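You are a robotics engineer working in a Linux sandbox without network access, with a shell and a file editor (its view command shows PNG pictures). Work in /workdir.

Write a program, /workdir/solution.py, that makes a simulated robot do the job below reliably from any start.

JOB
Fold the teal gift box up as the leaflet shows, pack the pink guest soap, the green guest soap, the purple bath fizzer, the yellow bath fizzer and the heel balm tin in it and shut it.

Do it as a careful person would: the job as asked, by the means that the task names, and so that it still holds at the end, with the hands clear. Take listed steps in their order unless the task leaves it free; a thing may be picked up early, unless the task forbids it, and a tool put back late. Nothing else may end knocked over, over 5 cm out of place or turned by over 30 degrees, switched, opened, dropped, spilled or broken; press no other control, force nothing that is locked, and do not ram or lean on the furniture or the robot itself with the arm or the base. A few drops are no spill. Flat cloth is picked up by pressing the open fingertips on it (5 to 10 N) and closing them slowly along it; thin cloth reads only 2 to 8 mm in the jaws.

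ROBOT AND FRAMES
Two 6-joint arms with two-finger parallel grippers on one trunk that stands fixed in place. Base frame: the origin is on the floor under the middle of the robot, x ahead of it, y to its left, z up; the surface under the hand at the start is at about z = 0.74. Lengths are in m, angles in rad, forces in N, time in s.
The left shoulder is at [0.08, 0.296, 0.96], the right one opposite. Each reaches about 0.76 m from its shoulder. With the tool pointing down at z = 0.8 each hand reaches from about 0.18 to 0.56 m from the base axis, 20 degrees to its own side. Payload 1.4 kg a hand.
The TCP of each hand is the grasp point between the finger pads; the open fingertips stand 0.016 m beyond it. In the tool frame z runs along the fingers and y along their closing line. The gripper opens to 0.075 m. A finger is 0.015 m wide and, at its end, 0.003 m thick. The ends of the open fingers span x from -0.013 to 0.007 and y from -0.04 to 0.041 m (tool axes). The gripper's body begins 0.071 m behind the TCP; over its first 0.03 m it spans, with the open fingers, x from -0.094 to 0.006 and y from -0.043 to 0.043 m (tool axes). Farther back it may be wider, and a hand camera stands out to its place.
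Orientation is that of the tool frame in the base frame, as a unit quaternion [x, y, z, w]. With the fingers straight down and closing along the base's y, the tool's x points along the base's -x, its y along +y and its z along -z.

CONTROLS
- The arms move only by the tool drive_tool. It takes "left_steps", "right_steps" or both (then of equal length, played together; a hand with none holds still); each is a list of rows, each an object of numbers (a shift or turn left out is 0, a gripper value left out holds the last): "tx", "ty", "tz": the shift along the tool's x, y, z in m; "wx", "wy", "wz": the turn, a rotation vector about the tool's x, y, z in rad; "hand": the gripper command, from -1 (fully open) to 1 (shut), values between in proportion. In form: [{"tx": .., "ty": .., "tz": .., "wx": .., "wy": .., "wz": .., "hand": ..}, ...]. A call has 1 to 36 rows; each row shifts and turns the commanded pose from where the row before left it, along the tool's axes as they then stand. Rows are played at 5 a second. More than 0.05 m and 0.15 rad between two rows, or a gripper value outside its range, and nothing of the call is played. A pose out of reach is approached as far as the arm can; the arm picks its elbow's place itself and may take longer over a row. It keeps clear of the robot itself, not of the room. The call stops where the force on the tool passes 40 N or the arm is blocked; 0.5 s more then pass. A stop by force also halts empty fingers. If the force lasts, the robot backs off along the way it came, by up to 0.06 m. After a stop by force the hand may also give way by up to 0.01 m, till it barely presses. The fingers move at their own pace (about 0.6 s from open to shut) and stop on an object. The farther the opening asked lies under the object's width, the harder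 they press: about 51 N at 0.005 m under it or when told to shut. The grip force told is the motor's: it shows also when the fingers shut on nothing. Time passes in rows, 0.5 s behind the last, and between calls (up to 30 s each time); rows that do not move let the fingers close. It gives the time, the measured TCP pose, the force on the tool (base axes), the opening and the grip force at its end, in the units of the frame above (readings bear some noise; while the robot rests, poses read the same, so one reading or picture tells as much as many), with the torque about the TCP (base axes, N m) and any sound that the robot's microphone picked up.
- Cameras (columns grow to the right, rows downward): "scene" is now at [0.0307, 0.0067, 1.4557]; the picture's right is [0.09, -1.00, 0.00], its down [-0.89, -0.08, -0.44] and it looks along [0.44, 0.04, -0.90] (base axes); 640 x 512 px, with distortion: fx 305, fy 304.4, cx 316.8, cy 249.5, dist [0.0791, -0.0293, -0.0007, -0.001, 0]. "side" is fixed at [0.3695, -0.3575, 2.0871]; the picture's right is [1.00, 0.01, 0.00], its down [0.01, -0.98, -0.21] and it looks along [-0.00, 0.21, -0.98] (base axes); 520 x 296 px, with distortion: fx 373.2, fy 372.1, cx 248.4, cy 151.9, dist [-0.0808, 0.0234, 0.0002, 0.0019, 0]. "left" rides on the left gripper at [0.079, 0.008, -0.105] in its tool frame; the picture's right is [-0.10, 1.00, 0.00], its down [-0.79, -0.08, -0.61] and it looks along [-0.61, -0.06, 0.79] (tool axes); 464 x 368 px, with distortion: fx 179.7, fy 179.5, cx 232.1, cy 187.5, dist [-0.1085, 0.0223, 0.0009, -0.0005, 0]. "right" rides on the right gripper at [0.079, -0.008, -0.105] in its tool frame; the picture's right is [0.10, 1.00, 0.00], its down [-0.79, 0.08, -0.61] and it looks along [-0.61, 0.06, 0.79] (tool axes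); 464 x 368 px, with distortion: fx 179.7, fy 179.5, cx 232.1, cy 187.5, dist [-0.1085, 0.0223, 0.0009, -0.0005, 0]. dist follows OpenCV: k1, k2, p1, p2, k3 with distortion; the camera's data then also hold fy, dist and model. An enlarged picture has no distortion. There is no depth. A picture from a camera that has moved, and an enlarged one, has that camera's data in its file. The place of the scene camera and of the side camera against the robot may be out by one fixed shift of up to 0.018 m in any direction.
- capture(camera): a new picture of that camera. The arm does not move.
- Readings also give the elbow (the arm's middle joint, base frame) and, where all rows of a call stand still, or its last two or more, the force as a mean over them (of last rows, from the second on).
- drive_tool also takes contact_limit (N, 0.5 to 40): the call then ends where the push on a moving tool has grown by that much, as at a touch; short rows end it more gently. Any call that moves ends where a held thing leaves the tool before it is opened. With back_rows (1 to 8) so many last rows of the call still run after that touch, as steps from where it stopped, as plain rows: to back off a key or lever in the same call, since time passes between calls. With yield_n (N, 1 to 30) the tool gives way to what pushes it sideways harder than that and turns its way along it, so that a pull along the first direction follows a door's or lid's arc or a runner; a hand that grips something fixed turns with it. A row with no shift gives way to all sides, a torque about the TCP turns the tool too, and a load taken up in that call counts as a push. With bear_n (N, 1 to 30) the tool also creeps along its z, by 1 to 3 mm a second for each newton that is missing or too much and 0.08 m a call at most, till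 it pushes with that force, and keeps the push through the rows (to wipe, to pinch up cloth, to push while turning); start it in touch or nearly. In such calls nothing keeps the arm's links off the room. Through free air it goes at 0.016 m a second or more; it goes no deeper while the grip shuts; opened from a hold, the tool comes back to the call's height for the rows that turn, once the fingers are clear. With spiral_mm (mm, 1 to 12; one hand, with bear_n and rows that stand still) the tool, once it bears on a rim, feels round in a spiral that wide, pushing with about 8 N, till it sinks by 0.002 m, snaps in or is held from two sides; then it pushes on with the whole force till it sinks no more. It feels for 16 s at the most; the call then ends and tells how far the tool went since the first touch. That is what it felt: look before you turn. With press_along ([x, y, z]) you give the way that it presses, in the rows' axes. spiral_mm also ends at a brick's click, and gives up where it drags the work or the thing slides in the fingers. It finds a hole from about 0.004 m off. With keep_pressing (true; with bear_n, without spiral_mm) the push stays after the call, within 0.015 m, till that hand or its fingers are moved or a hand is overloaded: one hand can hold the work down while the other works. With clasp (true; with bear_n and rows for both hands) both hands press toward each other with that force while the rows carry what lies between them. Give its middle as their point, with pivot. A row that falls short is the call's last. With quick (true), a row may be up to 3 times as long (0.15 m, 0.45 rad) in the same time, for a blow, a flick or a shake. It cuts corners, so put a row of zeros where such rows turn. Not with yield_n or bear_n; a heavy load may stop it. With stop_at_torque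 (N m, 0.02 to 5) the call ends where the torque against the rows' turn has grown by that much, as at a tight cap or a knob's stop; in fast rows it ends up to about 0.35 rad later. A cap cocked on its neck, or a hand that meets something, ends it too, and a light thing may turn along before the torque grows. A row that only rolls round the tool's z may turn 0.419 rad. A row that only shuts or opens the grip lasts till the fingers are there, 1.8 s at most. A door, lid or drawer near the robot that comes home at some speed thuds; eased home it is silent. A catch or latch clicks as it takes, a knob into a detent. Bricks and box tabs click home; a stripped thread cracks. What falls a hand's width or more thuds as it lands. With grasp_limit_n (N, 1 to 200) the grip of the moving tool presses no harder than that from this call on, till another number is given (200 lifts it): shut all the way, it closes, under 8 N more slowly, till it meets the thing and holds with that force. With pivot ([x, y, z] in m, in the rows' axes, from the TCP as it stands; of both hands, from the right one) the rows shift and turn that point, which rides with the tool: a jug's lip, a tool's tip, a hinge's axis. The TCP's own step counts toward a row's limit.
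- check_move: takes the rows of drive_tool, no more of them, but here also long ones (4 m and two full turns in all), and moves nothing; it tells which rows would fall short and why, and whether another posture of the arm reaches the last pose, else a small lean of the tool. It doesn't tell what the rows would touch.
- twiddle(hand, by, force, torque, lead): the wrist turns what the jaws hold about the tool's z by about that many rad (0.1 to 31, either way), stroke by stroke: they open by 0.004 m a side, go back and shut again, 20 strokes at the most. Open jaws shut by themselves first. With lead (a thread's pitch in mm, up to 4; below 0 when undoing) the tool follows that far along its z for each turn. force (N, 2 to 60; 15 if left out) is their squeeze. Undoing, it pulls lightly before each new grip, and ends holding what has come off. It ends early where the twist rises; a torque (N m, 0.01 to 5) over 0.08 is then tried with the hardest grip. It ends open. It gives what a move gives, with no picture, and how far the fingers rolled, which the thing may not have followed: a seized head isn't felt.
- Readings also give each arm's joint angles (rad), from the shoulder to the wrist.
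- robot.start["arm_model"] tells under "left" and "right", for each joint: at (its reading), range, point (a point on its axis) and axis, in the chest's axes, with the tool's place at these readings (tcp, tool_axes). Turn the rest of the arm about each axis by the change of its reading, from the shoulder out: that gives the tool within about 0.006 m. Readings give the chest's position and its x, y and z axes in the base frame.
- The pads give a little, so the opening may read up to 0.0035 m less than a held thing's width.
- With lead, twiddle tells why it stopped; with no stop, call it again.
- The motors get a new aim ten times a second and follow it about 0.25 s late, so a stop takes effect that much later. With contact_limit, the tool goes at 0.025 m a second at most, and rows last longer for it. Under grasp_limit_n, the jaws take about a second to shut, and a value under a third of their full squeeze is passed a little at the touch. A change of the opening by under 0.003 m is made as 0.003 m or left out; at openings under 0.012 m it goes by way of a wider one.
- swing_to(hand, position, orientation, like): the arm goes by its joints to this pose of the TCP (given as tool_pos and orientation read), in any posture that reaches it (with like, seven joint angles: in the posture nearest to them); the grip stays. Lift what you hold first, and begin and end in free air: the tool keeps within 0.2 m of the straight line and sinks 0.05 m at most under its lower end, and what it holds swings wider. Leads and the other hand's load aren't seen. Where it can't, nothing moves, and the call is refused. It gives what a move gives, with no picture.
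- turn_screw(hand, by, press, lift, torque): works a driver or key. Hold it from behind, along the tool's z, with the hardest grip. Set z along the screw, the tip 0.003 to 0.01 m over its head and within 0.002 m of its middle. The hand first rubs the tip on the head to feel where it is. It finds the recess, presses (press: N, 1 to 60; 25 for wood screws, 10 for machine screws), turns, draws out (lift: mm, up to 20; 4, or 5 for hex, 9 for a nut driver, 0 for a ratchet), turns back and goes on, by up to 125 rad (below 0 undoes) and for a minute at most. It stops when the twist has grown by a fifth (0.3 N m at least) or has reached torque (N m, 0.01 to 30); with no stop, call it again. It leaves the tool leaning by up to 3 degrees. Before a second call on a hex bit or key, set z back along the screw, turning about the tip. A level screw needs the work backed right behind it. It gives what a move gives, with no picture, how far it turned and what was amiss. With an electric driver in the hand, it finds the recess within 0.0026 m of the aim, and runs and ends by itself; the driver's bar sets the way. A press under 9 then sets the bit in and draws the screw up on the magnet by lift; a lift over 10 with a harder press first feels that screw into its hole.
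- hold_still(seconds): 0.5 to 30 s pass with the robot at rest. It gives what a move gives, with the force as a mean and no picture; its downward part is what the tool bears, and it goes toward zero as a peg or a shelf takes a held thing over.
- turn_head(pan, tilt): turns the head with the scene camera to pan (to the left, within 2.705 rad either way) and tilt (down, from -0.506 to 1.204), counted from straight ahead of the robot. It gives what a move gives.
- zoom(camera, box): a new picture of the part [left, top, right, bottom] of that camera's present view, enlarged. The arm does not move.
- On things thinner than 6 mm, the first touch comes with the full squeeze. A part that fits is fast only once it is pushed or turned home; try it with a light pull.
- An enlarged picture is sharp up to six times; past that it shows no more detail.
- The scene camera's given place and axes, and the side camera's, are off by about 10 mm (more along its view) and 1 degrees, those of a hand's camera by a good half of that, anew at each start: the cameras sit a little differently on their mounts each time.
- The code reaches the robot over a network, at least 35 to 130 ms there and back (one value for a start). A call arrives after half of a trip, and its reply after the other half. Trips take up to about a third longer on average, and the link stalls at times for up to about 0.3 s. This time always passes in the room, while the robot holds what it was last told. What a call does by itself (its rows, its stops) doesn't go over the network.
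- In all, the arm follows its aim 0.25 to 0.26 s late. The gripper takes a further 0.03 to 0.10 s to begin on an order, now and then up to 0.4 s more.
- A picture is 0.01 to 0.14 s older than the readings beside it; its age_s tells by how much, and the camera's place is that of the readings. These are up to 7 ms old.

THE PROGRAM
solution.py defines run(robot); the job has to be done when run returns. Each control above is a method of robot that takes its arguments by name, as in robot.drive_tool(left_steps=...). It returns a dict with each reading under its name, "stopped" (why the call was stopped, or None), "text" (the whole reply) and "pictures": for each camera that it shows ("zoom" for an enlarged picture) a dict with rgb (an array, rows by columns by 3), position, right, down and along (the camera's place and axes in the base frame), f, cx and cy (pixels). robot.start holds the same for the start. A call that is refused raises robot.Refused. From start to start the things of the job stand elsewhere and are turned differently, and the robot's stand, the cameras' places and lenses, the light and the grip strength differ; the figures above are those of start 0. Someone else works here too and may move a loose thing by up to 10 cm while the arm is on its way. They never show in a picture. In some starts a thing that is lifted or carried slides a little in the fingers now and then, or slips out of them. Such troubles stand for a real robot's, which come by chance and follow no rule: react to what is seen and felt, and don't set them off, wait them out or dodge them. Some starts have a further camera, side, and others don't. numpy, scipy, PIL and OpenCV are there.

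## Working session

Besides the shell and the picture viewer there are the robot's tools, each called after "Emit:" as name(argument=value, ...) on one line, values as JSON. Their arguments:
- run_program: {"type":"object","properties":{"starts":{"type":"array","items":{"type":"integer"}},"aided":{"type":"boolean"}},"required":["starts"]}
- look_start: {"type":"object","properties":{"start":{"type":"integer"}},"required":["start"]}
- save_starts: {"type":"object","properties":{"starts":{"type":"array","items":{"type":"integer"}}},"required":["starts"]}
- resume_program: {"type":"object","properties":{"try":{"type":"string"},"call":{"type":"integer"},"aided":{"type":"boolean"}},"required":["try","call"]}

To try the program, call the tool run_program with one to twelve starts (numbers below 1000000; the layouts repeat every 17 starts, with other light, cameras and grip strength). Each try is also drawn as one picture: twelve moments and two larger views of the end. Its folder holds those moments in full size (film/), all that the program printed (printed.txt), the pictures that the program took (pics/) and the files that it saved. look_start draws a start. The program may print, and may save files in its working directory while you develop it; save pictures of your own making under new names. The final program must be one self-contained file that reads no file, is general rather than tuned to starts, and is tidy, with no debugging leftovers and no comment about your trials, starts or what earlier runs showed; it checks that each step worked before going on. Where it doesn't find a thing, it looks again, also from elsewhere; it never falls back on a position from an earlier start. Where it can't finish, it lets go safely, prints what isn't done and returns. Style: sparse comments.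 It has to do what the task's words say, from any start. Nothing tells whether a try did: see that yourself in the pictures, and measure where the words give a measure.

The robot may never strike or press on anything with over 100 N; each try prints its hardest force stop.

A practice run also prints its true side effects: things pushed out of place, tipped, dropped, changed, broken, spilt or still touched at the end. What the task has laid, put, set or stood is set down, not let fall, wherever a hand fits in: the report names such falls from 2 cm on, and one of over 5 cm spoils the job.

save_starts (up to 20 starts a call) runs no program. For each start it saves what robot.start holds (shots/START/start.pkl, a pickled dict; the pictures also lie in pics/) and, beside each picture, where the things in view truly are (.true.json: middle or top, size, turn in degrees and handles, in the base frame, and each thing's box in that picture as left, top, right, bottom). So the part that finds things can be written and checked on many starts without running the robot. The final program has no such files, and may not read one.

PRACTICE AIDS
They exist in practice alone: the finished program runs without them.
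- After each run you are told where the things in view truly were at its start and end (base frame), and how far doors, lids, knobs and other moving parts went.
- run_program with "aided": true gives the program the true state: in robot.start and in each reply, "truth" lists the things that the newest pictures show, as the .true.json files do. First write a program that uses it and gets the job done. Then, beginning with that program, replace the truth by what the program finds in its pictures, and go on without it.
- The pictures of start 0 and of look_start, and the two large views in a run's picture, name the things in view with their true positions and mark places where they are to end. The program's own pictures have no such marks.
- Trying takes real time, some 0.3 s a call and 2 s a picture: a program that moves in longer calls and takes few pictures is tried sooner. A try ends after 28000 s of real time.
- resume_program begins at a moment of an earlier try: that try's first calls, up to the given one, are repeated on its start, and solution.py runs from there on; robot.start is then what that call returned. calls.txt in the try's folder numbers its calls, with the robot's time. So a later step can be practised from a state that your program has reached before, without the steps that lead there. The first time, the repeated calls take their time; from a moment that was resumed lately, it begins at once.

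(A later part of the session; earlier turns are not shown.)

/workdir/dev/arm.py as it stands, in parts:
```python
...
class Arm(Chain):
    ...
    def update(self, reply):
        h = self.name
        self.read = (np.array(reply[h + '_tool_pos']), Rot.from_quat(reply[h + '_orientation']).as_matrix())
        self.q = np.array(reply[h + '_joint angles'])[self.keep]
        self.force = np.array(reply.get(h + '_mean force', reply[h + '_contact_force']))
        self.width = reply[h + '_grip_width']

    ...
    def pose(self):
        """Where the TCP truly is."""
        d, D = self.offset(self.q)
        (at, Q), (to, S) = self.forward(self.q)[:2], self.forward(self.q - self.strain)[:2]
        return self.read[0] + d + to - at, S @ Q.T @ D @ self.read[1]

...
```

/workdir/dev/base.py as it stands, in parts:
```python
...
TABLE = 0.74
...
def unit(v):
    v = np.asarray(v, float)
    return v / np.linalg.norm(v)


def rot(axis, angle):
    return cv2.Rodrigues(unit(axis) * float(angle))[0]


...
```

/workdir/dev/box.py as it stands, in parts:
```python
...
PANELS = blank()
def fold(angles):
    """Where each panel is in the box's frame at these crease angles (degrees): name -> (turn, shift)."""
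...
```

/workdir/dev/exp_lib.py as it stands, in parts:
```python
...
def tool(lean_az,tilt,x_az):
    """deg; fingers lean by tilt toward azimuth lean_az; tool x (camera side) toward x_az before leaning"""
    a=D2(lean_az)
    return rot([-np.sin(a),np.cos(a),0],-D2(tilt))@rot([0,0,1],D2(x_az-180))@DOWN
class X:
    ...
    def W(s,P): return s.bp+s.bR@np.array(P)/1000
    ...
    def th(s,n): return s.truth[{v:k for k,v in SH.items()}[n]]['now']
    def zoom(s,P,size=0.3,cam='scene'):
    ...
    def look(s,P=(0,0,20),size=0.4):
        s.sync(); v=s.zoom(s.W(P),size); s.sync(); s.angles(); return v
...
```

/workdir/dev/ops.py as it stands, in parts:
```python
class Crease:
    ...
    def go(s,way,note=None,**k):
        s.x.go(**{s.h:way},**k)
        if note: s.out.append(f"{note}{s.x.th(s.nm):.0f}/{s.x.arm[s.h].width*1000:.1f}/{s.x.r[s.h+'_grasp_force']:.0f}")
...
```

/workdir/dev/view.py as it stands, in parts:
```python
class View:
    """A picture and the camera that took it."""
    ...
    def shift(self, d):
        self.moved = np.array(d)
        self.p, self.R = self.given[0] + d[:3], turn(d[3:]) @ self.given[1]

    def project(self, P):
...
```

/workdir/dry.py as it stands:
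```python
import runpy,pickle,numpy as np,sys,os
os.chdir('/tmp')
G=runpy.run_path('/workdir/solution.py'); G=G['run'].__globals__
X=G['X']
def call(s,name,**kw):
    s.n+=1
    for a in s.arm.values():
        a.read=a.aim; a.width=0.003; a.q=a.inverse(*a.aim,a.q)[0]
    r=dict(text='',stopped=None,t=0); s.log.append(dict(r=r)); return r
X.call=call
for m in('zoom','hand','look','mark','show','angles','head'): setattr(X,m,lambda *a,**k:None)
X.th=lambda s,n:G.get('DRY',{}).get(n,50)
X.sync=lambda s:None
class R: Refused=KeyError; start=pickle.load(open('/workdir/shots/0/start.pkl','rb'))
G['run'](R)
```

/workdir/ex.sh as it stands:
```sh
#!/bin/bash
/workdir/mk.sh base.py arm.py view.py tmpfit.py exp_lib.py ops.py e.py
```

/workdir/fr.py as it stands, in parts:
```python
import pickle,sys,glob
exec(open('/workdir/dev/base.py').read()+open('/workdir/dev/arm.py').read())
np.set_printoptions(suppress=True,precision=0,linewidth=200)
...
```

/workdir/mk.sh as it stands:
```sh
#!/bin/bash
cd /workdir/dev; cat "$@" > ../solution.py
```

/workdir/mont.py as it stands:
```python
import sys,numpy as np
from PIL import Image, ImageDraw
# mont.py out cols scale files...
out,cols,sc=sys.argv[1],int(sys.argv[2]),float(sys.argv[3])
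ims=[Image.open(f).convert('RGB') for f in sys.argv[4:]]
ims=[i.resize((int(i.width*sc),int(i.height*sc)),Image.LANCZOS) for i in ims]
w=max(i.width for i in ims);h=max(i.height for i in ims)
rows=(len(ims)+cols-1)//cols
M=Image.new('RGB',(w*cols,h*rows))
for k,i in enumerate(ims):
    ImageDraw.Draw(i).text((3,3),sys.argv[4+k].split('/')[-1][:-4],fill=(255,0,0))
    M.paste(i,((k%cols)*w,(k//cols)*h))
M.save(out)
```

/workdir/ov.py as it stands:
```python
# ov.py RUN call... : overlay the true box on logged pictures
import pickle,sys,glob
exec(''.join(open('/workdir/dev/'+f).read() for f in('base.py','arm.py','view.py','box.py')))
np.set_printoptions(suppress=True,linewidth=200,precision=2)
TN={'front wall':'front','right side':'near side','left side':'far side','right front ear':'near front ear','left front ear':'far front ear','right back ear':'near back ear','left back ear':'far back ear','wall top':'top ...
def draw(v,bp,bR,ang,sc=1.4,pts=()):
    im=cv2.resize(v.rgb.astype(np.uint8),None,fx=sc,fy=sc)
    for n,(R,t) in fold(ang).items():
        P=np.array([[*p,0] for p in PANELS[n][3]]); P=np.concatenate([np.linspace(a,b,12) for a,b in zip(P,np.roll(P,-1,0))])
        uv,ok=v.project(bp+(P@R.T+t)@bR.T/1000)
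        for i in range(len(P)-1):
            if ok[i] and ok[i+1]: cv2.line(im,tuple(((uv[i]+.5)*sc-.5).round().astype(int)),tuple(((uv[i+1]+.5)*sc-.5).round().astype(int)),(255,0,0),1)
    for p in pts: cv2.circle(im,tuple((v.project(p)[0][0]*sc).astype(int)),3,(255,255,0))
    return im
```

Emit:
resume_program(try="082_start0", call=265, aided=true)

```text
start 0: the program ran to its end; ended at 724 s after 21 calls; force stops 0; side effects: none; picture: runs/083_start0/film.png
truly, at the start (base frame, m): teal gift box middle [0.372, -0.137, 0.741], turned 171.0 degrees; pink guest soap middle [0.31, 0.22, 0.753], turned -87.0 degrees; teal gift box inside top [0.372, -0.139, 0.743], turned 171.0 degrees; green guest soap middle [0.392, 0.138, 0.753], turned -87.0 degrees; purple bath fizzer middle [0.31, 0.138, 0.753], turned -90.0 degrees; yellow bath fizzer middle [0.392, 0.22, 0.753], turned -90.0 degrees; heel balm tin middle [0.472, 0.18, 0.753], turned -90.0 degrees; teal gift box front wall middle [0.389, -0.031, 0.741], turned to -0.0 degrees (shut 90.0, open 0.0); teal gift box right side middle [0.256, -0.118, 0.741], turned to 0.0 degrees (shut 90.0, open 0.0); teal gift box right front ear middle [0.273, -0.012, 0.741], turned to -0.0 degrees (shut 90.0, open 0.0); teal gift box wall top middle [0.393, -0.003, 0.741], turned to -0.0 degrees (shut 90.0, open 0.0); teal gift box inner wall middle [0.398, 0.026, 0.741], turned to -0.0 degrees (shut 90.0, open 0.0); teal gift box back wall middle [0.355, -0.243, 0.741], turned to -0.0 degrees (shut 90.0, open 0.0); teal gift box right back ear middle [0.239, -0.224, 0.741], turned to 0.0 degrees (shut 90.0, open 0.0); teal gift box left side middle [0.488, -0.156, 0.741], turned to 0.0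 degrees (shut 90.0, open 0.0); teal gift box left front ear middle [0.504, -0.049, 0.741], turned to -0.0 degrees (shut 90.0, open 0.0)
truly, at the end (base frame, m): teal gift box middle [0.389, -0.075, 0.741], turned 178.0 degrees; pink guest soap middle [0.357, -0.048, 0.752], turned -92.0 degrees; teal gift box inside top [0.388, -0.077, 0.743], turned 178.0 degrees; green guest soap middle [0.43, -0.052, 0.752], turned -93.0 degrees; purple bath fizzer middle [0.39, -0.108, 0.752], turned -121.0 degrees; yellow bath fizzer middle [0.341, -0.107, 0.752], turned -120.0 degrees; heel balm tin middle [0.439, -0.111, 0.752], turned -122.0 degrees; soap tray middle [0.39, 0.18, 0.745], turned -90.0 degrees; teal gift box wall top middle [0.391, 0.004, 0.793], turned to 89.8 degrees (shut 90.0, open 0.0); teal gift box back wall middle [0.385, -0.158, 0.767], turned to 86.7 degrees (shut 90.0, open 0.0); teal gift box lid flap middle [0.391, -0.006, 0.799], turned to 92.3 degrees (shut 90.0, open 0.0); teal gift box front wall middle [0.391, 0.007, 0.767], turned to 89.4 degrees (shut 90.0, open 0.0); teal gift box left back ear middle [0.449, -0.156, 0.767], turned to 89.4 degrees (shut 90.0, open 0.0); teal gift box inner wall middle [0.391, 0.0, 0.767], turned to 89.4 degrees (shut 90.0, open 0.0); teal gift box right front ear middle [0.329, 0.006, 0.767], turned to 89.6 degrees (shut 90.0, open 0.0); teal gift box right back ear middle [0.322, -0.151, 0.767], turned to 89.4 degrees (shut 90.0, open 0.0)
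truly, parts that move: teal gift box front wall turns from 90 (shut) to 0 (open) degrees: -0 at the start, -0 to 90.1 on the way, 89.4 at the end; teal gift box right side turns from 90 (shut) to 0 (open) degrees: 0 at the start, 0 to 89.3 on the way, 89.3 at the end; teal gift box right front ear turns from 90 (shut) to 0 (open) degrees: -0 at the start, -0 to 89.6 on the way, 89.6 at the end; teal gift box wall top turns from 90 (shut) to 0 (open) degrees: -0 at the start, -0 to 91.1 on the way, 89.8 at the end; teal gift box inner wall turns from 90 (shut) to 0 (open) degrees: -0 at the start, -0 to 90.1 on the way, 89.4 at the end; teal gift box back wall turns from 90 (shut) to 0 (open) degrees: -0 at the start, -0 to 90.5 on the way, 86.7 at the end; teal gift box right back ear turns from 90 (shut) to 0 (open) degrees: 0 at the start, 0 to 90 on the way, 89.4 at the end; teal gift box left side turns from 90 (shut) to 0 (open) degrees: 0 at the start, 0 to 89.5 on the way, 89.5 at the end
       [390 -88 0 t0] 
  settle [-3. 13. -8. -1. -0. -1.] [-2.5  0.2  2.7]
  settle [-1.  2. -7.  5.  0. -1.] [-1.1  0.2 -0.7]
#269 catch l -11,53,139 e=-1,3,-1 F=-1,1,2 w=48.8/0 [390 -88 0 t0] lid=57 flap=74 
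#270 behind r 2,-84,43 e=2,1,1 F=1,-1,1 w=0.0/35 [390 -88 0 t0] earBF=90 earBN=90 
#271 88 l -12,43,123 e=-2,-3,5 F=-0,4,1 w=49.0/1 [390 -88 0 t0] flap=99 
#271 88 r 2,-85,43 e=2,0,1 F=-1,-2,-0 w=0.0/35 [390 -88 0 t0]  
#272 104 l -12,38,108 e=-2,-4,6 F=-3,5,-1 w=49.0/1 [390 -88 0 t0] lid=63 flap=115 
#272 104 r 2,-85,43 e=2,0,1 F=0,-4,1 w=0.0/34 [390 -88 0 t0]  
273 A [-12.  61.  92.] e [-2. -4.  5.] F [ 0.  -3.5 -1.5] [390 -88 0 t0] lid=65
274 A [-12.  64.  81.] e [-2. -3.  1.] F [ 0.6 -3.5 -2.6] [390 -88 0 t0] lid=70
276 A [-12.  68.  63.] e [-2. -0. -2.] F [ 0.8 -3.2 -3.2] [390 -88 0 t0] lid=77 flap=111
277 A [-12.  69.  57.] e [-2.  1.  2.] F [ 0.8 -2.8 -2.6] [390 -88 0 t0] lid=80
#278 out l -9,52,68 e=1,-7,4 F=-3,2,1 w=71.5/0 [389 -79 -2 t0] back=87 lid=82 flap=92 
#278 out r 1,-86,42 e=1,-0,-0 F=0,0,-0 w=0.0/35 [389 -79 -2 t0]  
#279 shut l -8,50,67 e=2,-11,21 F=-2,-2,19 w=71.1/0 [389 -79 -2 t0]  
       [389 -79 -2 t0] 
#282 off l -8,235,111 e=2,0,-1 F=2,-1,-0 w=71.5/0 [389 -75 -2 t0]  
#282 off r -1,-199,99 e=-1,1,-1 F=-1,1,-1 w=0.0/34 [389 -75 -2 t0]  
83.1 92.3 86.7
83.1 92.3 86.7
83.1 92.3 86.7
```

```bash
cd /workdir && ls runs/083_start0/pics/ | head -20; python mont.py /tmp/m.png 2 1.0 $(ls runs/083_start0/pics/*zoom*.png | tail -4)
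```

```text
318_zoom.json
318_zoom.png
327_zoom.json
327_zoom.png
332_zoom.json
332_zoom.png
336_zoom.json
336_zoom.png
```

View /tmp/m.png

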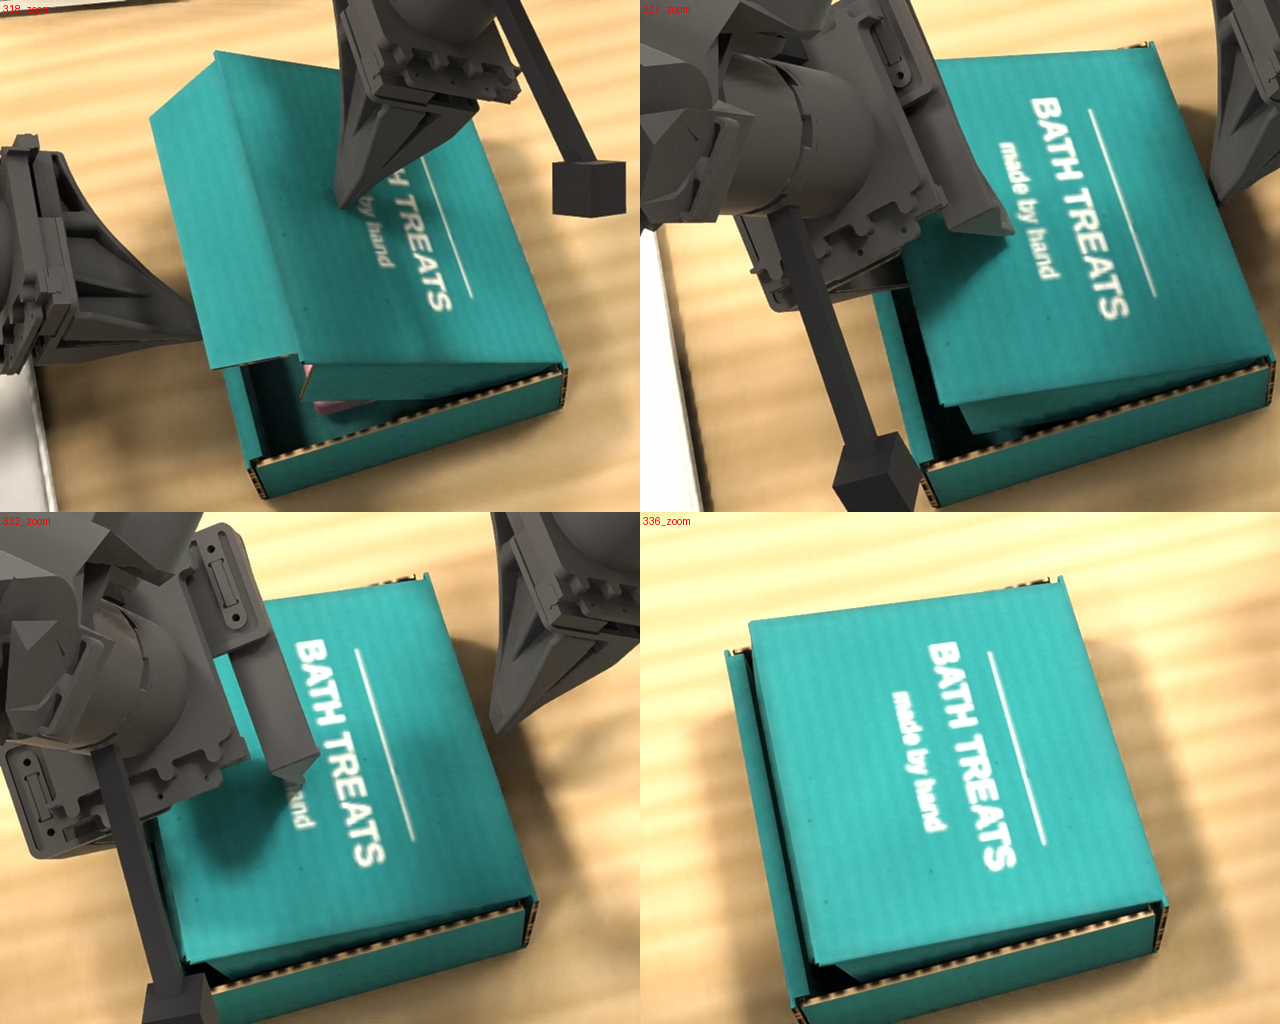

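```bash
cd /workdir && tail -3 runs/083_start0/calls.txt | cut -c1-200; cat > dev/e.py <<'E'
RESUME='082_start0/mark_half.pkl'
DRY=dict(flap=60,wingF=76,lid=55)
def main(x):
    L=pickle.load(open('/workdir/runs/083_start0/log.pkl','rb'))[-1]
    x.n=L['n']
    for h,a in x.arm.items():
        a.update(L['r']); a.aim=L['aim'][h]; a.strain=np.zeros(6); a.push=np.zeros(3); a.off=0; x.goal[h]=(a.tip,a.pose[1])
    x.look([0,0,50],0.3)
    R=tool(90,15,180)
    x.go(right=[([0,40,110],R,0),([0,40,85],R,0)])
    for z,F in((70,1),(62,2),(54,3),(54,6),(54,10),(54,15)):
        x.go(right=[([0,45,z],R,0,[0,0,-F])]*2,v=4,tag=f'{F}')
    x.zoom(x.W([0,0,50]),0.3); print(x.th('lid'),x.th('flap'),x.th('back'))
    x.call('hold_still',seconds=4)
    x.go(right=[([0,45,54],R,0),([0,45,70],R,0),([0,-200,120],R,0)],v=10,tag='off')
    for _ in range(3): x.zoom(x.W([0,0,50]),0.3); print(x.th('lid'),x.th('flap'),x.th('back')); x.call('hold_still',seconds=10)
E
./ex.sh; python dry.py | grep '!!' | head
```

```text
284 702.4 s hold_still
285 712.9 s hold_still
286 723.5 s hold_still
```

Emit:
resume_program(try="083_start0", call=286, aided=true)

```text
start 0: the program ran to its end; ended at 777 s after 17 calls; force stops 0; side effects: none; picture: runs/084_start0/film.png
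truly, at the start (base frame, m): teal gift box middle [0.372, -0.137, 0.741], turned 171.0 degrees; pink guest soap middle [0.31, 0.22, 0.753], turned -87.0 degrees; teal gift box inside top [0.372, -0.139, 0.743], turned 171.0 degrees; green guest soap middle [0.392, 0.138, 0.753], turned -87.0 degrees; purple bath fizzer middle [0.31, 0.138, 0.753], turned -90.0 degrees; yellow bath fizzer middle [0.392, 0.22, 0.753], turned -90.0 degrees; heel balm tin middle [0.472, 0.18, 0.753], turned -90.0 degrees; teal gift box front wall middle [0.389, -0.031, 0.741], turned to -0.0 degrees (shut 90.0, open 0.0); teal gift box right side middle [0.256, -0.118, 0.741], turned to 0.0 degrees (shut 90.0, open 0.0); teal gift box right front ear middle [0.273, -0.012, 0.741], turned to -0.0 degrees (shut 90.0, open 0.0); teal gift box wall top middle [0.393, -0.003, 0.741], turned to -0.0 degrees (shut 90.0, open 0.0); teal gift box inner wall middle [0.398, 0.026, 0.741], turned to -0.0 degrees (shut 90.0, open 0.0); teal gift box back wall middle [0.355, -0.243, 0.741], turned to -0.0 degrees (shut 90.0, open 0.0); teal gift box right back ear middle [0.239, -0.224, 0.741], turned to 0.0 degrees (shut 90.0, open 0.0); teal gift box left side middle [0.488, -0.156, 0.741], turned to 0.0 degrees (shut 90.0, open 0.0); teal gift box left front ear middle [0.504, -0.049, 0.741], turned to -0.0 degrees (shut 90.0, open 0.0)
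truly, at the end (base frame, m): teal gift box middle [0.388, -0.075, 0.741], turned 178.0 degrees; purple bath fizzer middle [0.39, -0.108, 0.752], turned -121.0 degrees; yellow bath fizzer middle [0.341, -0.107, 0.752], turned -120.0 degrees; heel balm tin middle [0.439, -0.111, 0.752], turned -122.0 degrees; soap tray middle [0.39, 0.18, 0.745], turned -90.0 degrees; teal gift box back wall middle [0.385, -0.158, 0.767], turned to 87.7 degrees (shut 90.0, open 0.0); teal gift box wall top middle [0.391, 0.004, 0.793], turned to 89.8 degrees (shut 90.0, open 0.0); teal gift box front wall middle [0.391, 0.007, 0.767], turned to 89.4 degrees (shut 90.0, open 0.0); teal gift box left back ear middle [0.449, -0.156, 0.767], turned to 89.5 degrees (shut 90.0, open 0.0); teal gift box right back ear middle [0.323, -0.151, 0.767], turned to 89.5 degrees (shut 90.0, open 0.0); teal gift box inner wall middle [0.391, 0.0, 0.767], turned to 89.4 degrees (shut 90.0, open 0.0); teal gift box right front ear middle [0.329, 0.006, 0.767], turned to 89.6 degrees (shut 90.0, open 0.0); teal gift box lid flap middle [0.391, -0.005, 0.765], turned to 85.0 degrees (shut 90.0, open 0.0); teal gift box lid middle [0.388, -0.082, 0.789], turned to 94.7 degrees (shut 90.0, open 0.0); teal gift box left lid wing middle [0.471, -0.083, 0.77], turned to 101.8 degrees (shut 90.0, open 0.0); teal gift box right lid wing middle [0.303, -0.076, 0.769], turned to 95.4 degrees (shut 90.0, open 0.0)
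truly, parts that move: teal gift box front wall turns from 90 (shut) to 0 (open) degrees: -0 at the start, -0 to 89.5 on the way, 89.4 at the end; teal gift box right side turns from 90 (shut) to 0 (open) degrees: 0 at the start, 0 to 89.7 on the way, 89.7 at the end; teal gift box right front ear turns from 90 (shut) to 0 (open) degrees: -0 at the start, -0 to 89.6 on the way, 89.6 at the end; teal gift box wall top turns from 90 (shut) to 0 (open) degrees: -0 at the start, -0 to 91.1 on the way, 89.8 at the end; teal gift box inner wall turns from 90 (shut) to 0 (open) degrees: -0 at the start, -0 to 90 on the way, 89.4 at the end; teal gift box back wall turns from 90 (shut) to 0 (open) degrees: -0 at the start, -0 to 90.5 on the way, 87.7 at the end; teal gift box right back ear turns from 90 (shut) to 0 (open) degrees: 0 at the start, 0 to 90 on the way, 89.5 at the end; teal gift box left side turns from 90 (shut) to 0 (open) degrees: 0 at the start, 0 to 89.7 on the way, 89.7 at the end
       [389 -75 -2 t0] back=87 earBF=89 lid=83 flap=92 earBN=89
#289 1 r -0,43,73 e=-0,-2,3 F=-1,-1,1 w=0.0/35 [388 -75 -2 t0] lid=86 
#290 2 r -1,43,61 e=-1,-2,-1 F=-1,-0,0 w=0.0/35 [388 -75 -2 t0] lid=91 flap=88 
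#291 3 r -1,43,54 e=-1,-2,-0 F=0,1,2 w=0.0/35 [388 -75 -2 t0] lid=94 flap=86 
#292 6 r -0,43,52 e=-0,-2,-2 F=2,0,4 w=0.0/34 [388 -75 -2 t0]  
#293 10 r -1,44,52 e=-1,-1,-2 F=1,0,9 w=0.0/34 [388 -75 -2 t0]  
#294 15 r 0,44,52 e=0,-1,-2 F=1,1,14 w=0.0/34 [388 -75 -2 t0]  
94.8 84.9 86.7
#297 off r -2,-199,118 e=-2,1,-2 F=-0,0,-2 w=0.0/34 [388 -75 -2 t0]  
94.7 85.0 87.7
94.7 85.0 87.7
94.7 85.0 87.7
```

```bash
cd /workdir; python mont.py /tmp/m.png 2 1.0 $(ls runs/084_start0/pics/*zoom*.png | tail -1) start0/pics/000_scene.png
```

```text
(no output)
```

View /tmp/m.png

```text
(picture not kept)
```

```bash
cd /workdir && cat > top.py <<'E'
import pickle,json,glob,sys
exec(open('dev/base.py').read()+open('dev/view.py').read()+open('dev/box.py').read())
ims=[]
S=0.0025
xs=np.arange(0.85,0.05,-S); ys=np.arange(0.6,-0.8,-S)
X,Y=np.meshgrid(xs,ys,indexing='ij'); P=np.c_[X.ravel(),Y.ravel(),np.full(X.size,TABLE)]
px=lambda p:(int((0.6-p[1])/S),int((0.85-p[0])/S))
for k in range(17):
    st=pickle.load(open(f'shots/{k}/start.pkl','rb'))
    cam='side' if 'side' in st['pictures'] and len(sys.argv)>1 else 'scene'
    v=View(st['pictures'][cam]); uv,ok=v.project(P)
    im=cv2.remap(v.rgb,uv[:,0].reshape(X.shape).astype('f4'),uv[:,1].reshape(X.shape).astype('f4'),cv2.INTER_LINEAR).astype('u1')[...,::-1].copy()
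    for nm,(_,_,_,o) in PANELS.items():
        cv2.polylines(im,[np.array([px((0.41+x/1000,-0.21+y/1000)) for x,y in o])],True,(0,0,255),1)
    cv2.putText(im,str(k),(5,20),0,0.7,(0,0,255),2); ims.append(im)
    T={t['name']:t for f in glob.glob(f'shots/{k}/pics/*.true.json') for t in (lambda j:j if isinstance(j,list) else j.get('things',j))(json.load(open(f)))}
    print(k,[(n,np.round(t.get('centre',t.get('top')),3).tolist(),t.get('yaw')) for n,t in T.items() if not any(w in n for w in('gift box ','guest','fizzer','balm'))])
ims.append(ims[0]*0)
cv2.imwrite('/tmp/a.png',np.vstack([np.hstack(ims[i:i+3]) for i in range(0,9,3)]))
cv2.imwrite('/tmp/b.png',np.vstack([np.hstack(ims[i:i+3]) for i in range(9,18,3)]))
E
python top.py
```

```text
0 [('teal gift box', [0.372, -0.137, 0.741], 171.0)]
1 [('teal gift box', [0.427, -0.32, 0.741], 178.0)]
2 [('teal gift box', [0.42, -0.166, 0.741], 169.0), ('soap tray', [0.39, 0.13, 0.745], -90.0)]
3 [('teal gift box', [0.299, -0.21, 0.741], 177.0), ('soap tray', [0.383, 0.129, 0.745], 96.0)]
4 [('teal gift box', [0.413, -0.161, 0.741], 170.0), ('soap tray', [0.39, 0.13, 0.745], -90.0)]
5 [('teal gift box', [0.441, -0.243, 0.741], 174.0), ('soap tray', [0.534, 0.051, 0.745], -85.0)]
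6 [('teal gift box', [0.485, -0.113, 0.741], -159.0), ('soap tray', [0.49, 0.18, 0.745], -90.0)]
7 [('teal gift box', [0.474, -0.176, 0.741], -172.0), ('soap tray', [0.49, 0.18, 0.745], -90.0)]
8 [('teal gift box', [0.42, -0.257, 0.741], 175.0), ('soap tray', [0.44, 0.03, 0.745], -90.0)]
9 [('teal gift box', [0.463, -0.099, 0.741], -150.0), ('soap tray', [0.49, 0.23, 0.745], -90.0)]
10 [('teal gift box', [0.466, -0.238, 0.741], -172.0)]
11 [('teal gift box', [0.413, -0.122, 0.741], 170.0), ('soap tray', [0.39, 0.23, 0.745], -90.0)]
12 [('teal gift box', [0.471, -0.276, 0.741], 179.0)]
13 [('teal gift box', [0.317, -0.194, 0.741], -158.0), ('soap tray', [0.34, 0.13, 0.745], -90.0)]
14 [('teal gift box', [0.399, -0.158, 0.741], -172.0), ('soap tray', [0.39, 0.13, 0.745], -90.0)]
15 [('teal gift box', [0.41, -0.134, 0.741], -175.0), ('soap tray', [0.39, 0.18, 0.745], -90.0)]
16 [('teal gift box', [0.395, -0.282, 0.741], 162.0), ('soap tray', [0.387, 0.131, 0.745], -92.0)]
```

View /tmp/a.png

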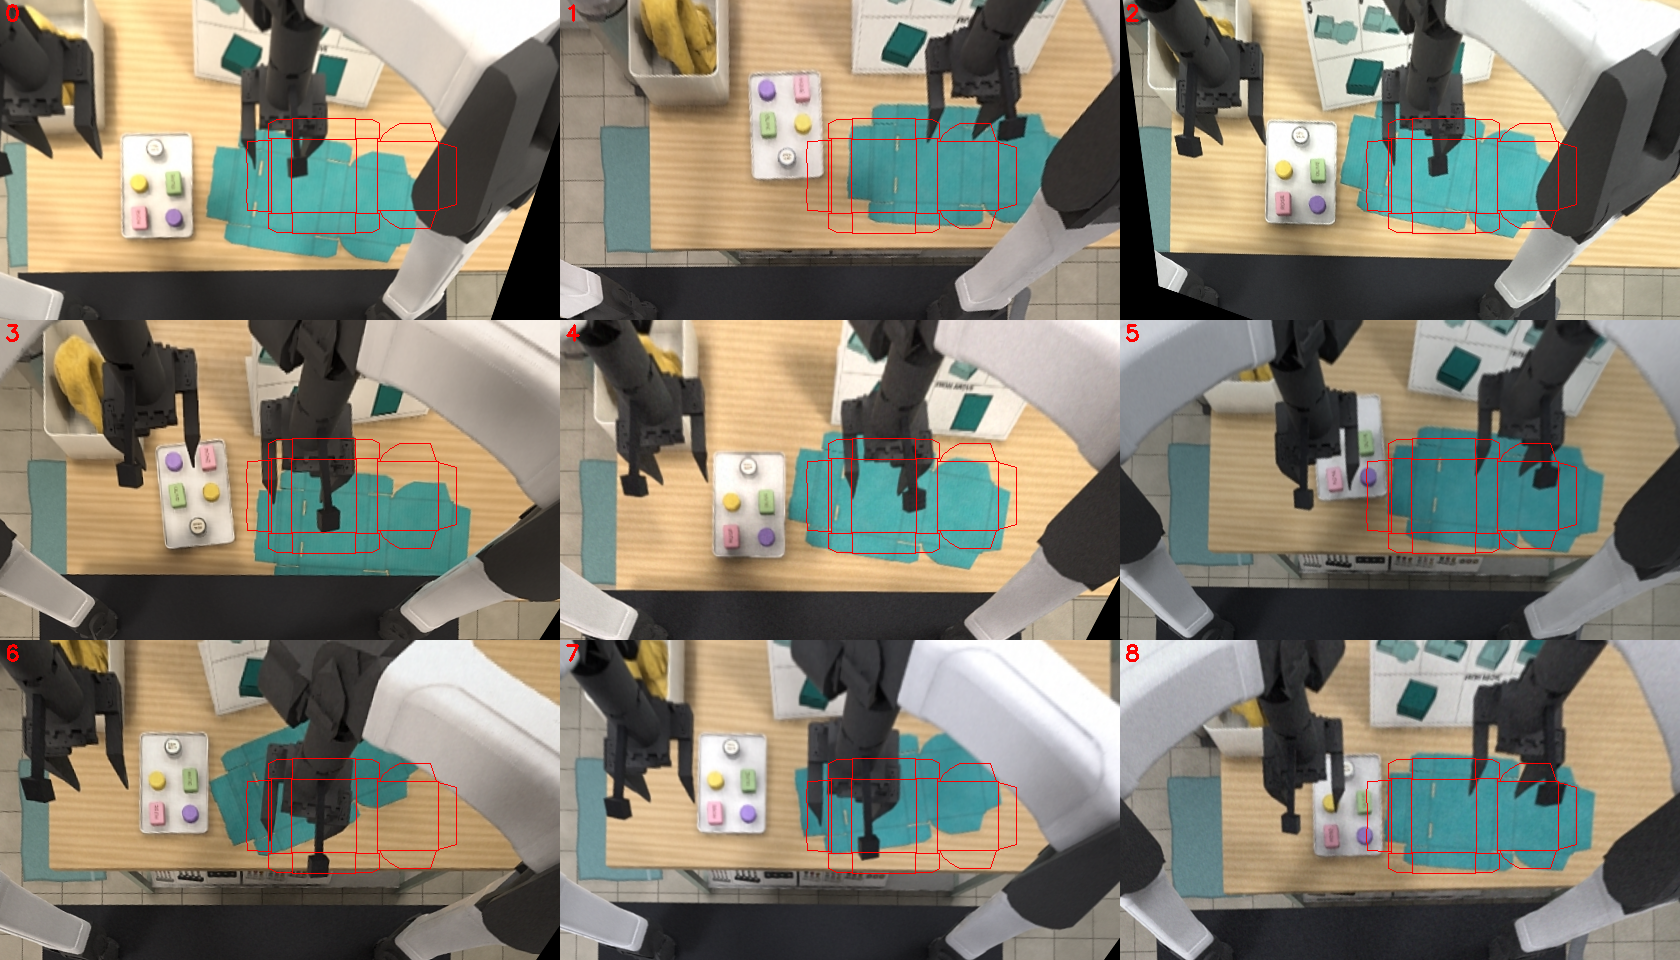

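View /tmp/b.png

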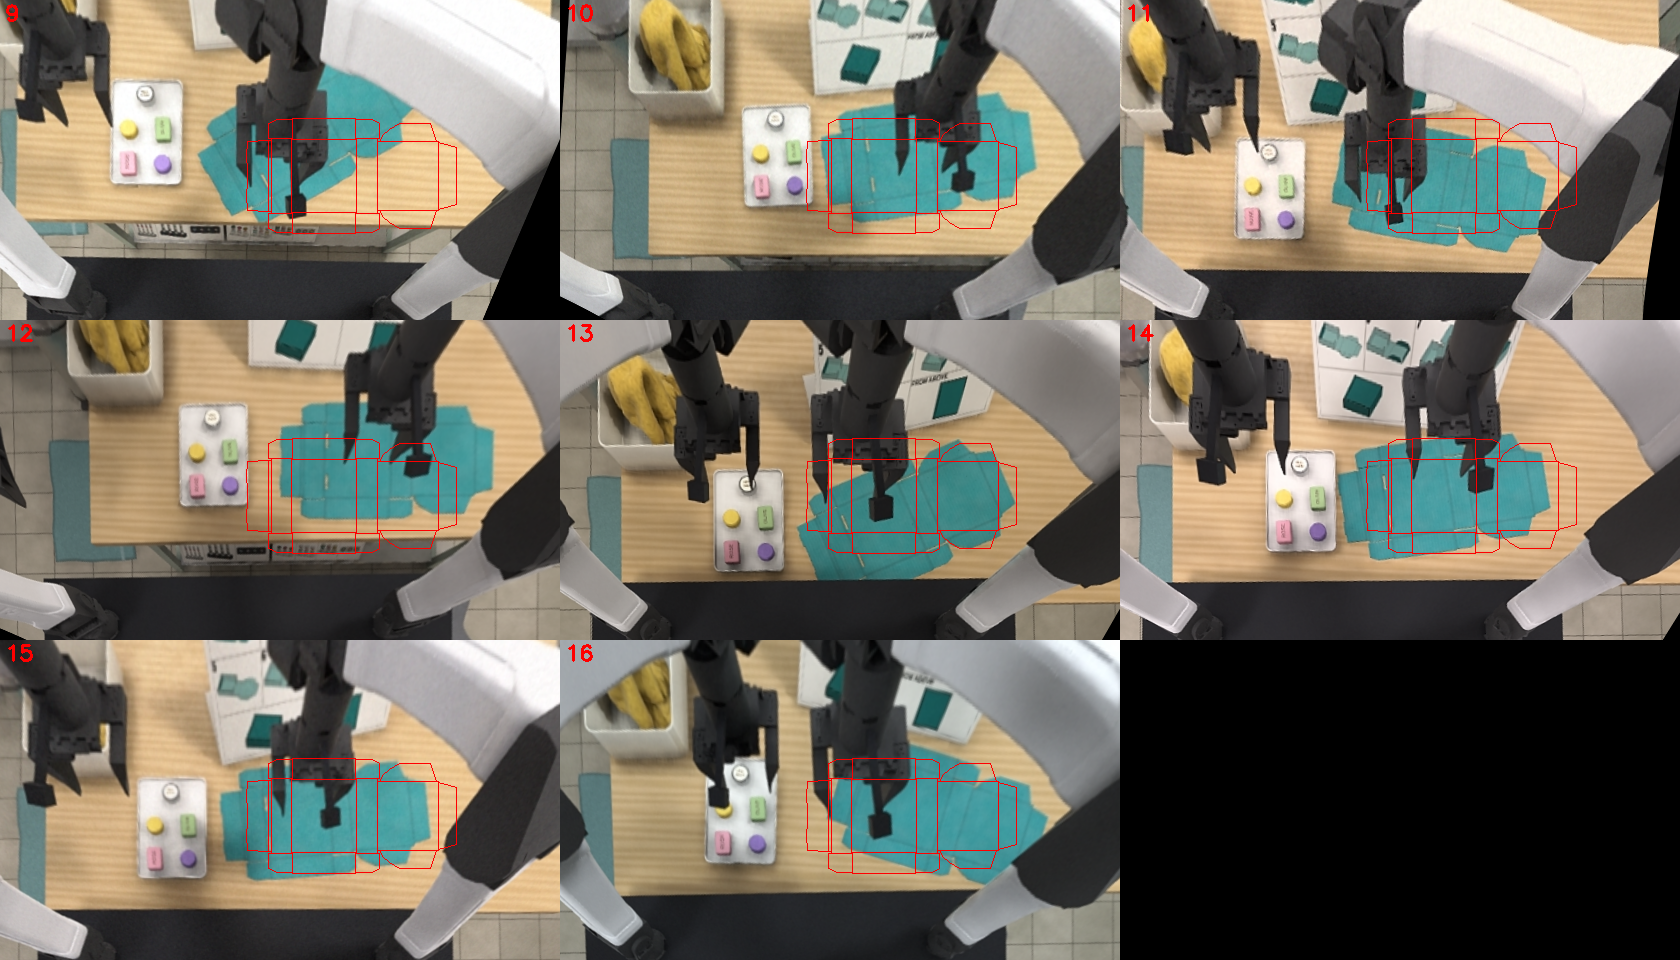

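```bash
cd /workdir
mkdir -p src; cat > coll.py <<'E'
import pickle,glob,numpy as np
out=[]
for f in sorted(glob.glob('runs/0[5-8]*/log.pkl')):
    L=pickle.load(open(f,'rb')); T={}
    for e in L:
        r=e['r']
        now={t['name'].replace('teal gift box','').strip():t for t in r.get('truth') or []}
        T.update(now)
        if e['name']=='zoom' and e['kw']['camera']=='scene' and 'fix' in e:
            out.append(dict(run=f[5:8],n=e['n'],pic=r['pictures']['zoom'],fix=e['fix'],truth=dict(T),fresh=set(now)))
pickle.dump(out,open('/tmp/zooms.pkl','wb'))
print(len(out),[(o['run'],o['n']) for o in out])
E
python coll.py; df -h /workdir | tail -1
```

```text
131 [('050', 236), ('052', 185), ('053', 42), ('053', 57), ('053', 73), ('053', 84), ('053', 90), ('053', 96), ('053', 102), ('053', 108), ('054', 110), ('054', 127), ('055', 110), ('055', 132), ('056', 42), ('056', 58), ('057', 42), ('057', 58), ('058', 135), ('059', 73), ('059', 84), ('059', 90), ('059', 96), ('059', 102), ('059', 108), ('059', 110), ('059', 135), ('060', 73), ('063', 73), ('063', 80), ('063', 86), ('063', 92), ('063', 98), ('063', 104), ('063', 106), ('063', 131), ('064', 135), ('065', 73), ('065', 80), ('065', 88), ('065', 94), ('065', 100), ('065', 106), ('065', 108), ('066', 73), ('066', 80), ('066', 86), ('066', 92), ('066', 98), ('066', 104), ('066', 106), ('066', 134), ('067', 73), ('067', 80), ('067', 86), ('067', 92), ('067', 98), ('067', 104), ('068', 106), ('068', 134), ('069', 134), ('072', 138), ('073', 149), ('073', 152), ('074', 149), ('074', 153), ('074', 169), ('074', 189), ('074', 211), ('075', 220), ('075', 229), ('075', 236), ('075', 239), ('075', 246), ('075', 254), ('076', 239), ('076', 244), ('076', 249), ('076', 253), ('077', 229), ('077', 243), ('077', 260), ('077', 262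), ('077', 269), ('077', 272), ('077', 277), ('077', 285), ('078', 262), ('078', 279), ('078', 283), ('078', 290), ('078', 293), ('078', 298), ('078', 306), ('079', 264), ('079', 277), ('079', 281), ('079', 288), ('079', 291), ('079', 296), ('079', 304), ('080', 291), ('080', 296), ('080', 304), ('081', 204), ('081', 208), ('081', 213), ('081', 230), ('081', 232), ('081', 237), ('081', 239), ('081', 245), ('081', 254), ('081', 259), ('082', 232), ('082', 245), ('082', 250), ('082', 253), ('082', 264), ('082', 266), ('082', 274), ('082', 279), ('083', 266), ('083', 275), ('083', 280), ('083', 283), ('084', 287), ('084', 295), ('084', 298), ('084', 300), ('084', 302)]
/dev/vda        252G  2.6G   79G   4% /
```

```bash
cd /workdir && cat > /tmp/rend.py <<'E'
def faces():
    """Every face of the card as (panel, corners, outward normal, is it printed)."""
    creases = [(n, parent, np.array(point), np.array(way)) for n, (parent, point, way, _) in PANELS.items() if parent]
    for name, (*_, outline) in PANELS.items():
        ring = np.array(outline, float)
        for z in (1, -1):
            yield name, np.c_[ring, np.full(len(ring), 1.5 * z)], np.array([0, 0, z]), True
        sense = np.sign(cv2.contourArea(ring.astype(np.float32), True))
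        for a, b in zip(ring, np.roll(ring, -1, 0)):
            folded = any(name in (n, parent) and abs((a - o) @ way) + abs((b - o) @ way) < 4 for n, parent, o, way in creases)
            corners = np.array([[*a, -1.5], [*b, -1.5], [*b, 1.5], [*a, 1.5]])
            yield name, corners, sense * unit([b[1] - a[1], a[0] - b[0], 0]), folded
FACES = list(faces())
def render(view, place, angles, ids=False):
    frames = fold(angles)
    B = view.R.T @ rot([0, 0, 1], np.radians(place[2]))
    o = view.R.T @ (np.array([place[0], place[1], TABLE]) - view.p) * 1000
    frames = {n: (B @ R, B @ t + o) for n, (R, t) in frames.items()}
    h, w = view.rgb.shape[:2]
    near, teal = np.zeros((h, w), np.float32), np.zeros((h, w), np.uint8)
    us, vs = ((np.arange(w) - view.cx) / view.f).astype(np.float32), ((np.arange(h) - view.cy) / view.f).astype(np.float32)
    for name, corners, normal, printed in FACES:
        R, t = frames[name]
        P, n = corners @ R.T + t, R @ normal
        d = n @ P[0]
        if d > -1:
            continue
        uv = P[:, :2] / P[:, 2:] * view.f + (view.cx, view.cy)
        (u0, v0), (u1, v1) = np.maximum(uv.min(0), 0).astype(int), np.minimum(uv.max(0) + 2, (w, h)).astype(int)
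        if u1 <= u0 or v1 <= v0:
            continue
        mask = np.zeros((v1 - v0, u1 - u0), np.uint8)
        cv2.fillPoly(mask, [np.rint((uv - (u0, v0)) * 16).astype(np.int32)], 1, shift=4)
        a, b, c = (n / d).astype(np.float32)
        z = (a * us[u0:u1] + (b * vs[v0:v1] + c)[:, None]) * mask
        patch = near[v0:v1, u0:u1]
        teal[v0:v1, u0:u1][z > patch] = (printed if not ids else (100+100*abs(n[2]))*printed+30)
        np.maximum(patch, z, out=patch)
    return teal
E
cat > /tmp/t1.py <<'E'
import pickle,sys,time
exec(''.join(open(f).read() for f in('dev/base.py','dev/view.py','dev/box.py','/tmp/rend.py')))
from ov import TN
Z=pickle.load(open('/tmp/zooms.pkl','rb'))
rows=[]
for key in sys.argv[1:]:
    r,n=key.split(':'); o=[z for z in Z if z['run']==r and z['n']==int(n)][0]
    v=View(o['pic']); v.shift(o['fix']); T=o['truth']; b=T['']
    ang={TN[k]:t['now'] for k,t in T.items() if 'now' in t}
    t=time.time(); m=render(v,(*b['centre'][:2],b['yaw']-180),ang,True); print(time.time()-t,v.f,v.fy,ang)
    im=v.rgb; e=(im[...,2]-im[...,0])/(im[...,2]+im[...,0]+10)
    rows.append(np.hstack([im[...,::-1],np.dstack([np.clip(128+400*e,0,255)]*3),np.dstack([m]*3)]))
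cv2.imwrite('/tmp/m.png',cv2.resize(np.vstack(rows).astype('u1'),None,fx=.85,fy=.85))
E
grep TN ov.py | head -2; PYTHONPATH=. python /tmp/t1.py 067:104 074:211 081:230
```

```text
TN={'front wall':'front','right side':'near side','left side':'far side','right front ear':'near front ear','left front ear':'far front ear','right back ear':'near back ear','left back ear':'far back ear','wall top':'top','inner wall':'inner','back wall':'back','lid':'lid','lid flap':'flap','right lid wing':'near wing','left lid wing':'far wing'}Traceback (most recent call last):
  File "/tmp/t1.py", line 2, in <module>
    exec(''.join(open(f).read() for f in('dev/base.py','dev/view.py','dev/box.py','/tmp/rend.py')))
    ~~~~^^^^^^^^^^^^^^^^^^^^^^^^^^^^^^^^^^^^^^^^^^^^^^^^^^^^^^^^^^^^^^^^^^^^^^^^^^^^^^^^^^^^^^^^^^^
  File "<string>", line 2, in <module>
ModuleNotFoundError: No module named 'cv2'
```

View /tmp/m.png

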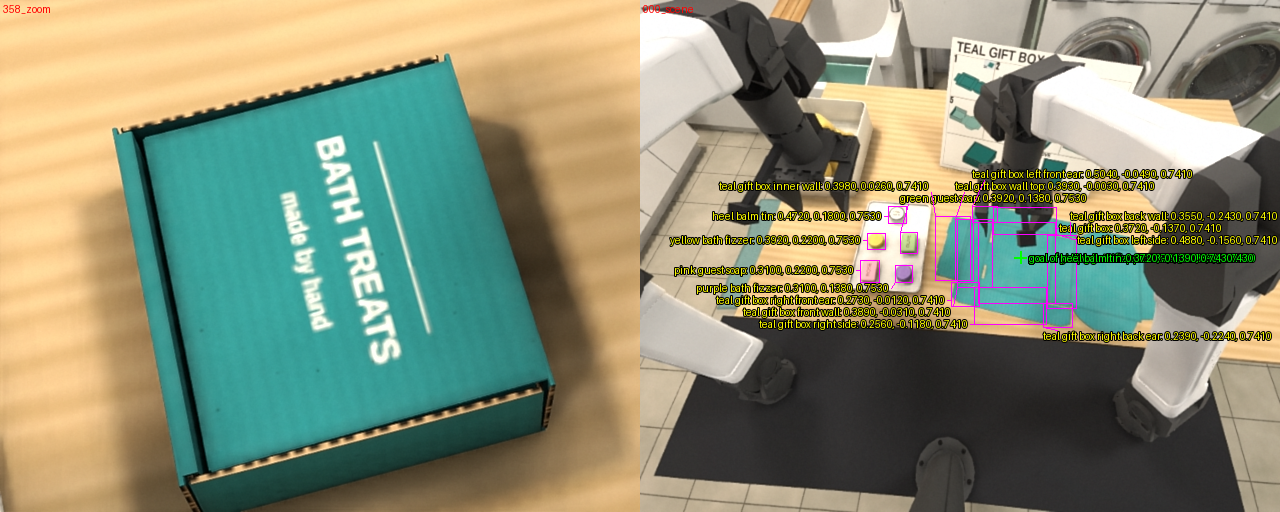

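```bash
cd /workdir && cp /tmp/t1.py t1.py && python t1.py 067:104 074:211 081:230
```

```text
0.010228633880615234 1249.7 1249.7 {'near side': 85.0, 'near back ear': 86.4, 'back': 0.0, 'near front ear': 86.6, 'front': 0.4, 'far side': 85.8, 'near wing': 0.0, 'far back ear': 85.8, 'inner': 19.9, 'top': -0.3, 'far front ear': 84.5, 'far wing': 0.1, 'lid': -0.0, 'flap': 0.1}
0.005438804626464844 1282.4 1282.4 {'top': 90.8, 'inner': 88.4, 'front': 89.4, 'far side': 90.1, 'near side': 89.4, 'near back ear': 85.8, 'far back ear': 81.3, 'back': -0.0, 'far wing': 76.0, 'lid': 0.0, 'flap': 81.3, 'near wing': 95.7}
0.006026029586791992 1681.0 1681.0 {'flap': 60.0, 'lid': -0.0, 'near wing': 95.6, 'far wing': 76.0, 'back': 0.0, 'far back ear': 85.9, 'near back ear': 85.8, 'top': 90.7, 'far side': 89.5, 'far front ear': 89.6, 'inner': 88.5, 'front': 89.4, 'near side': 89.3, 'near front ear': 89.6}
```

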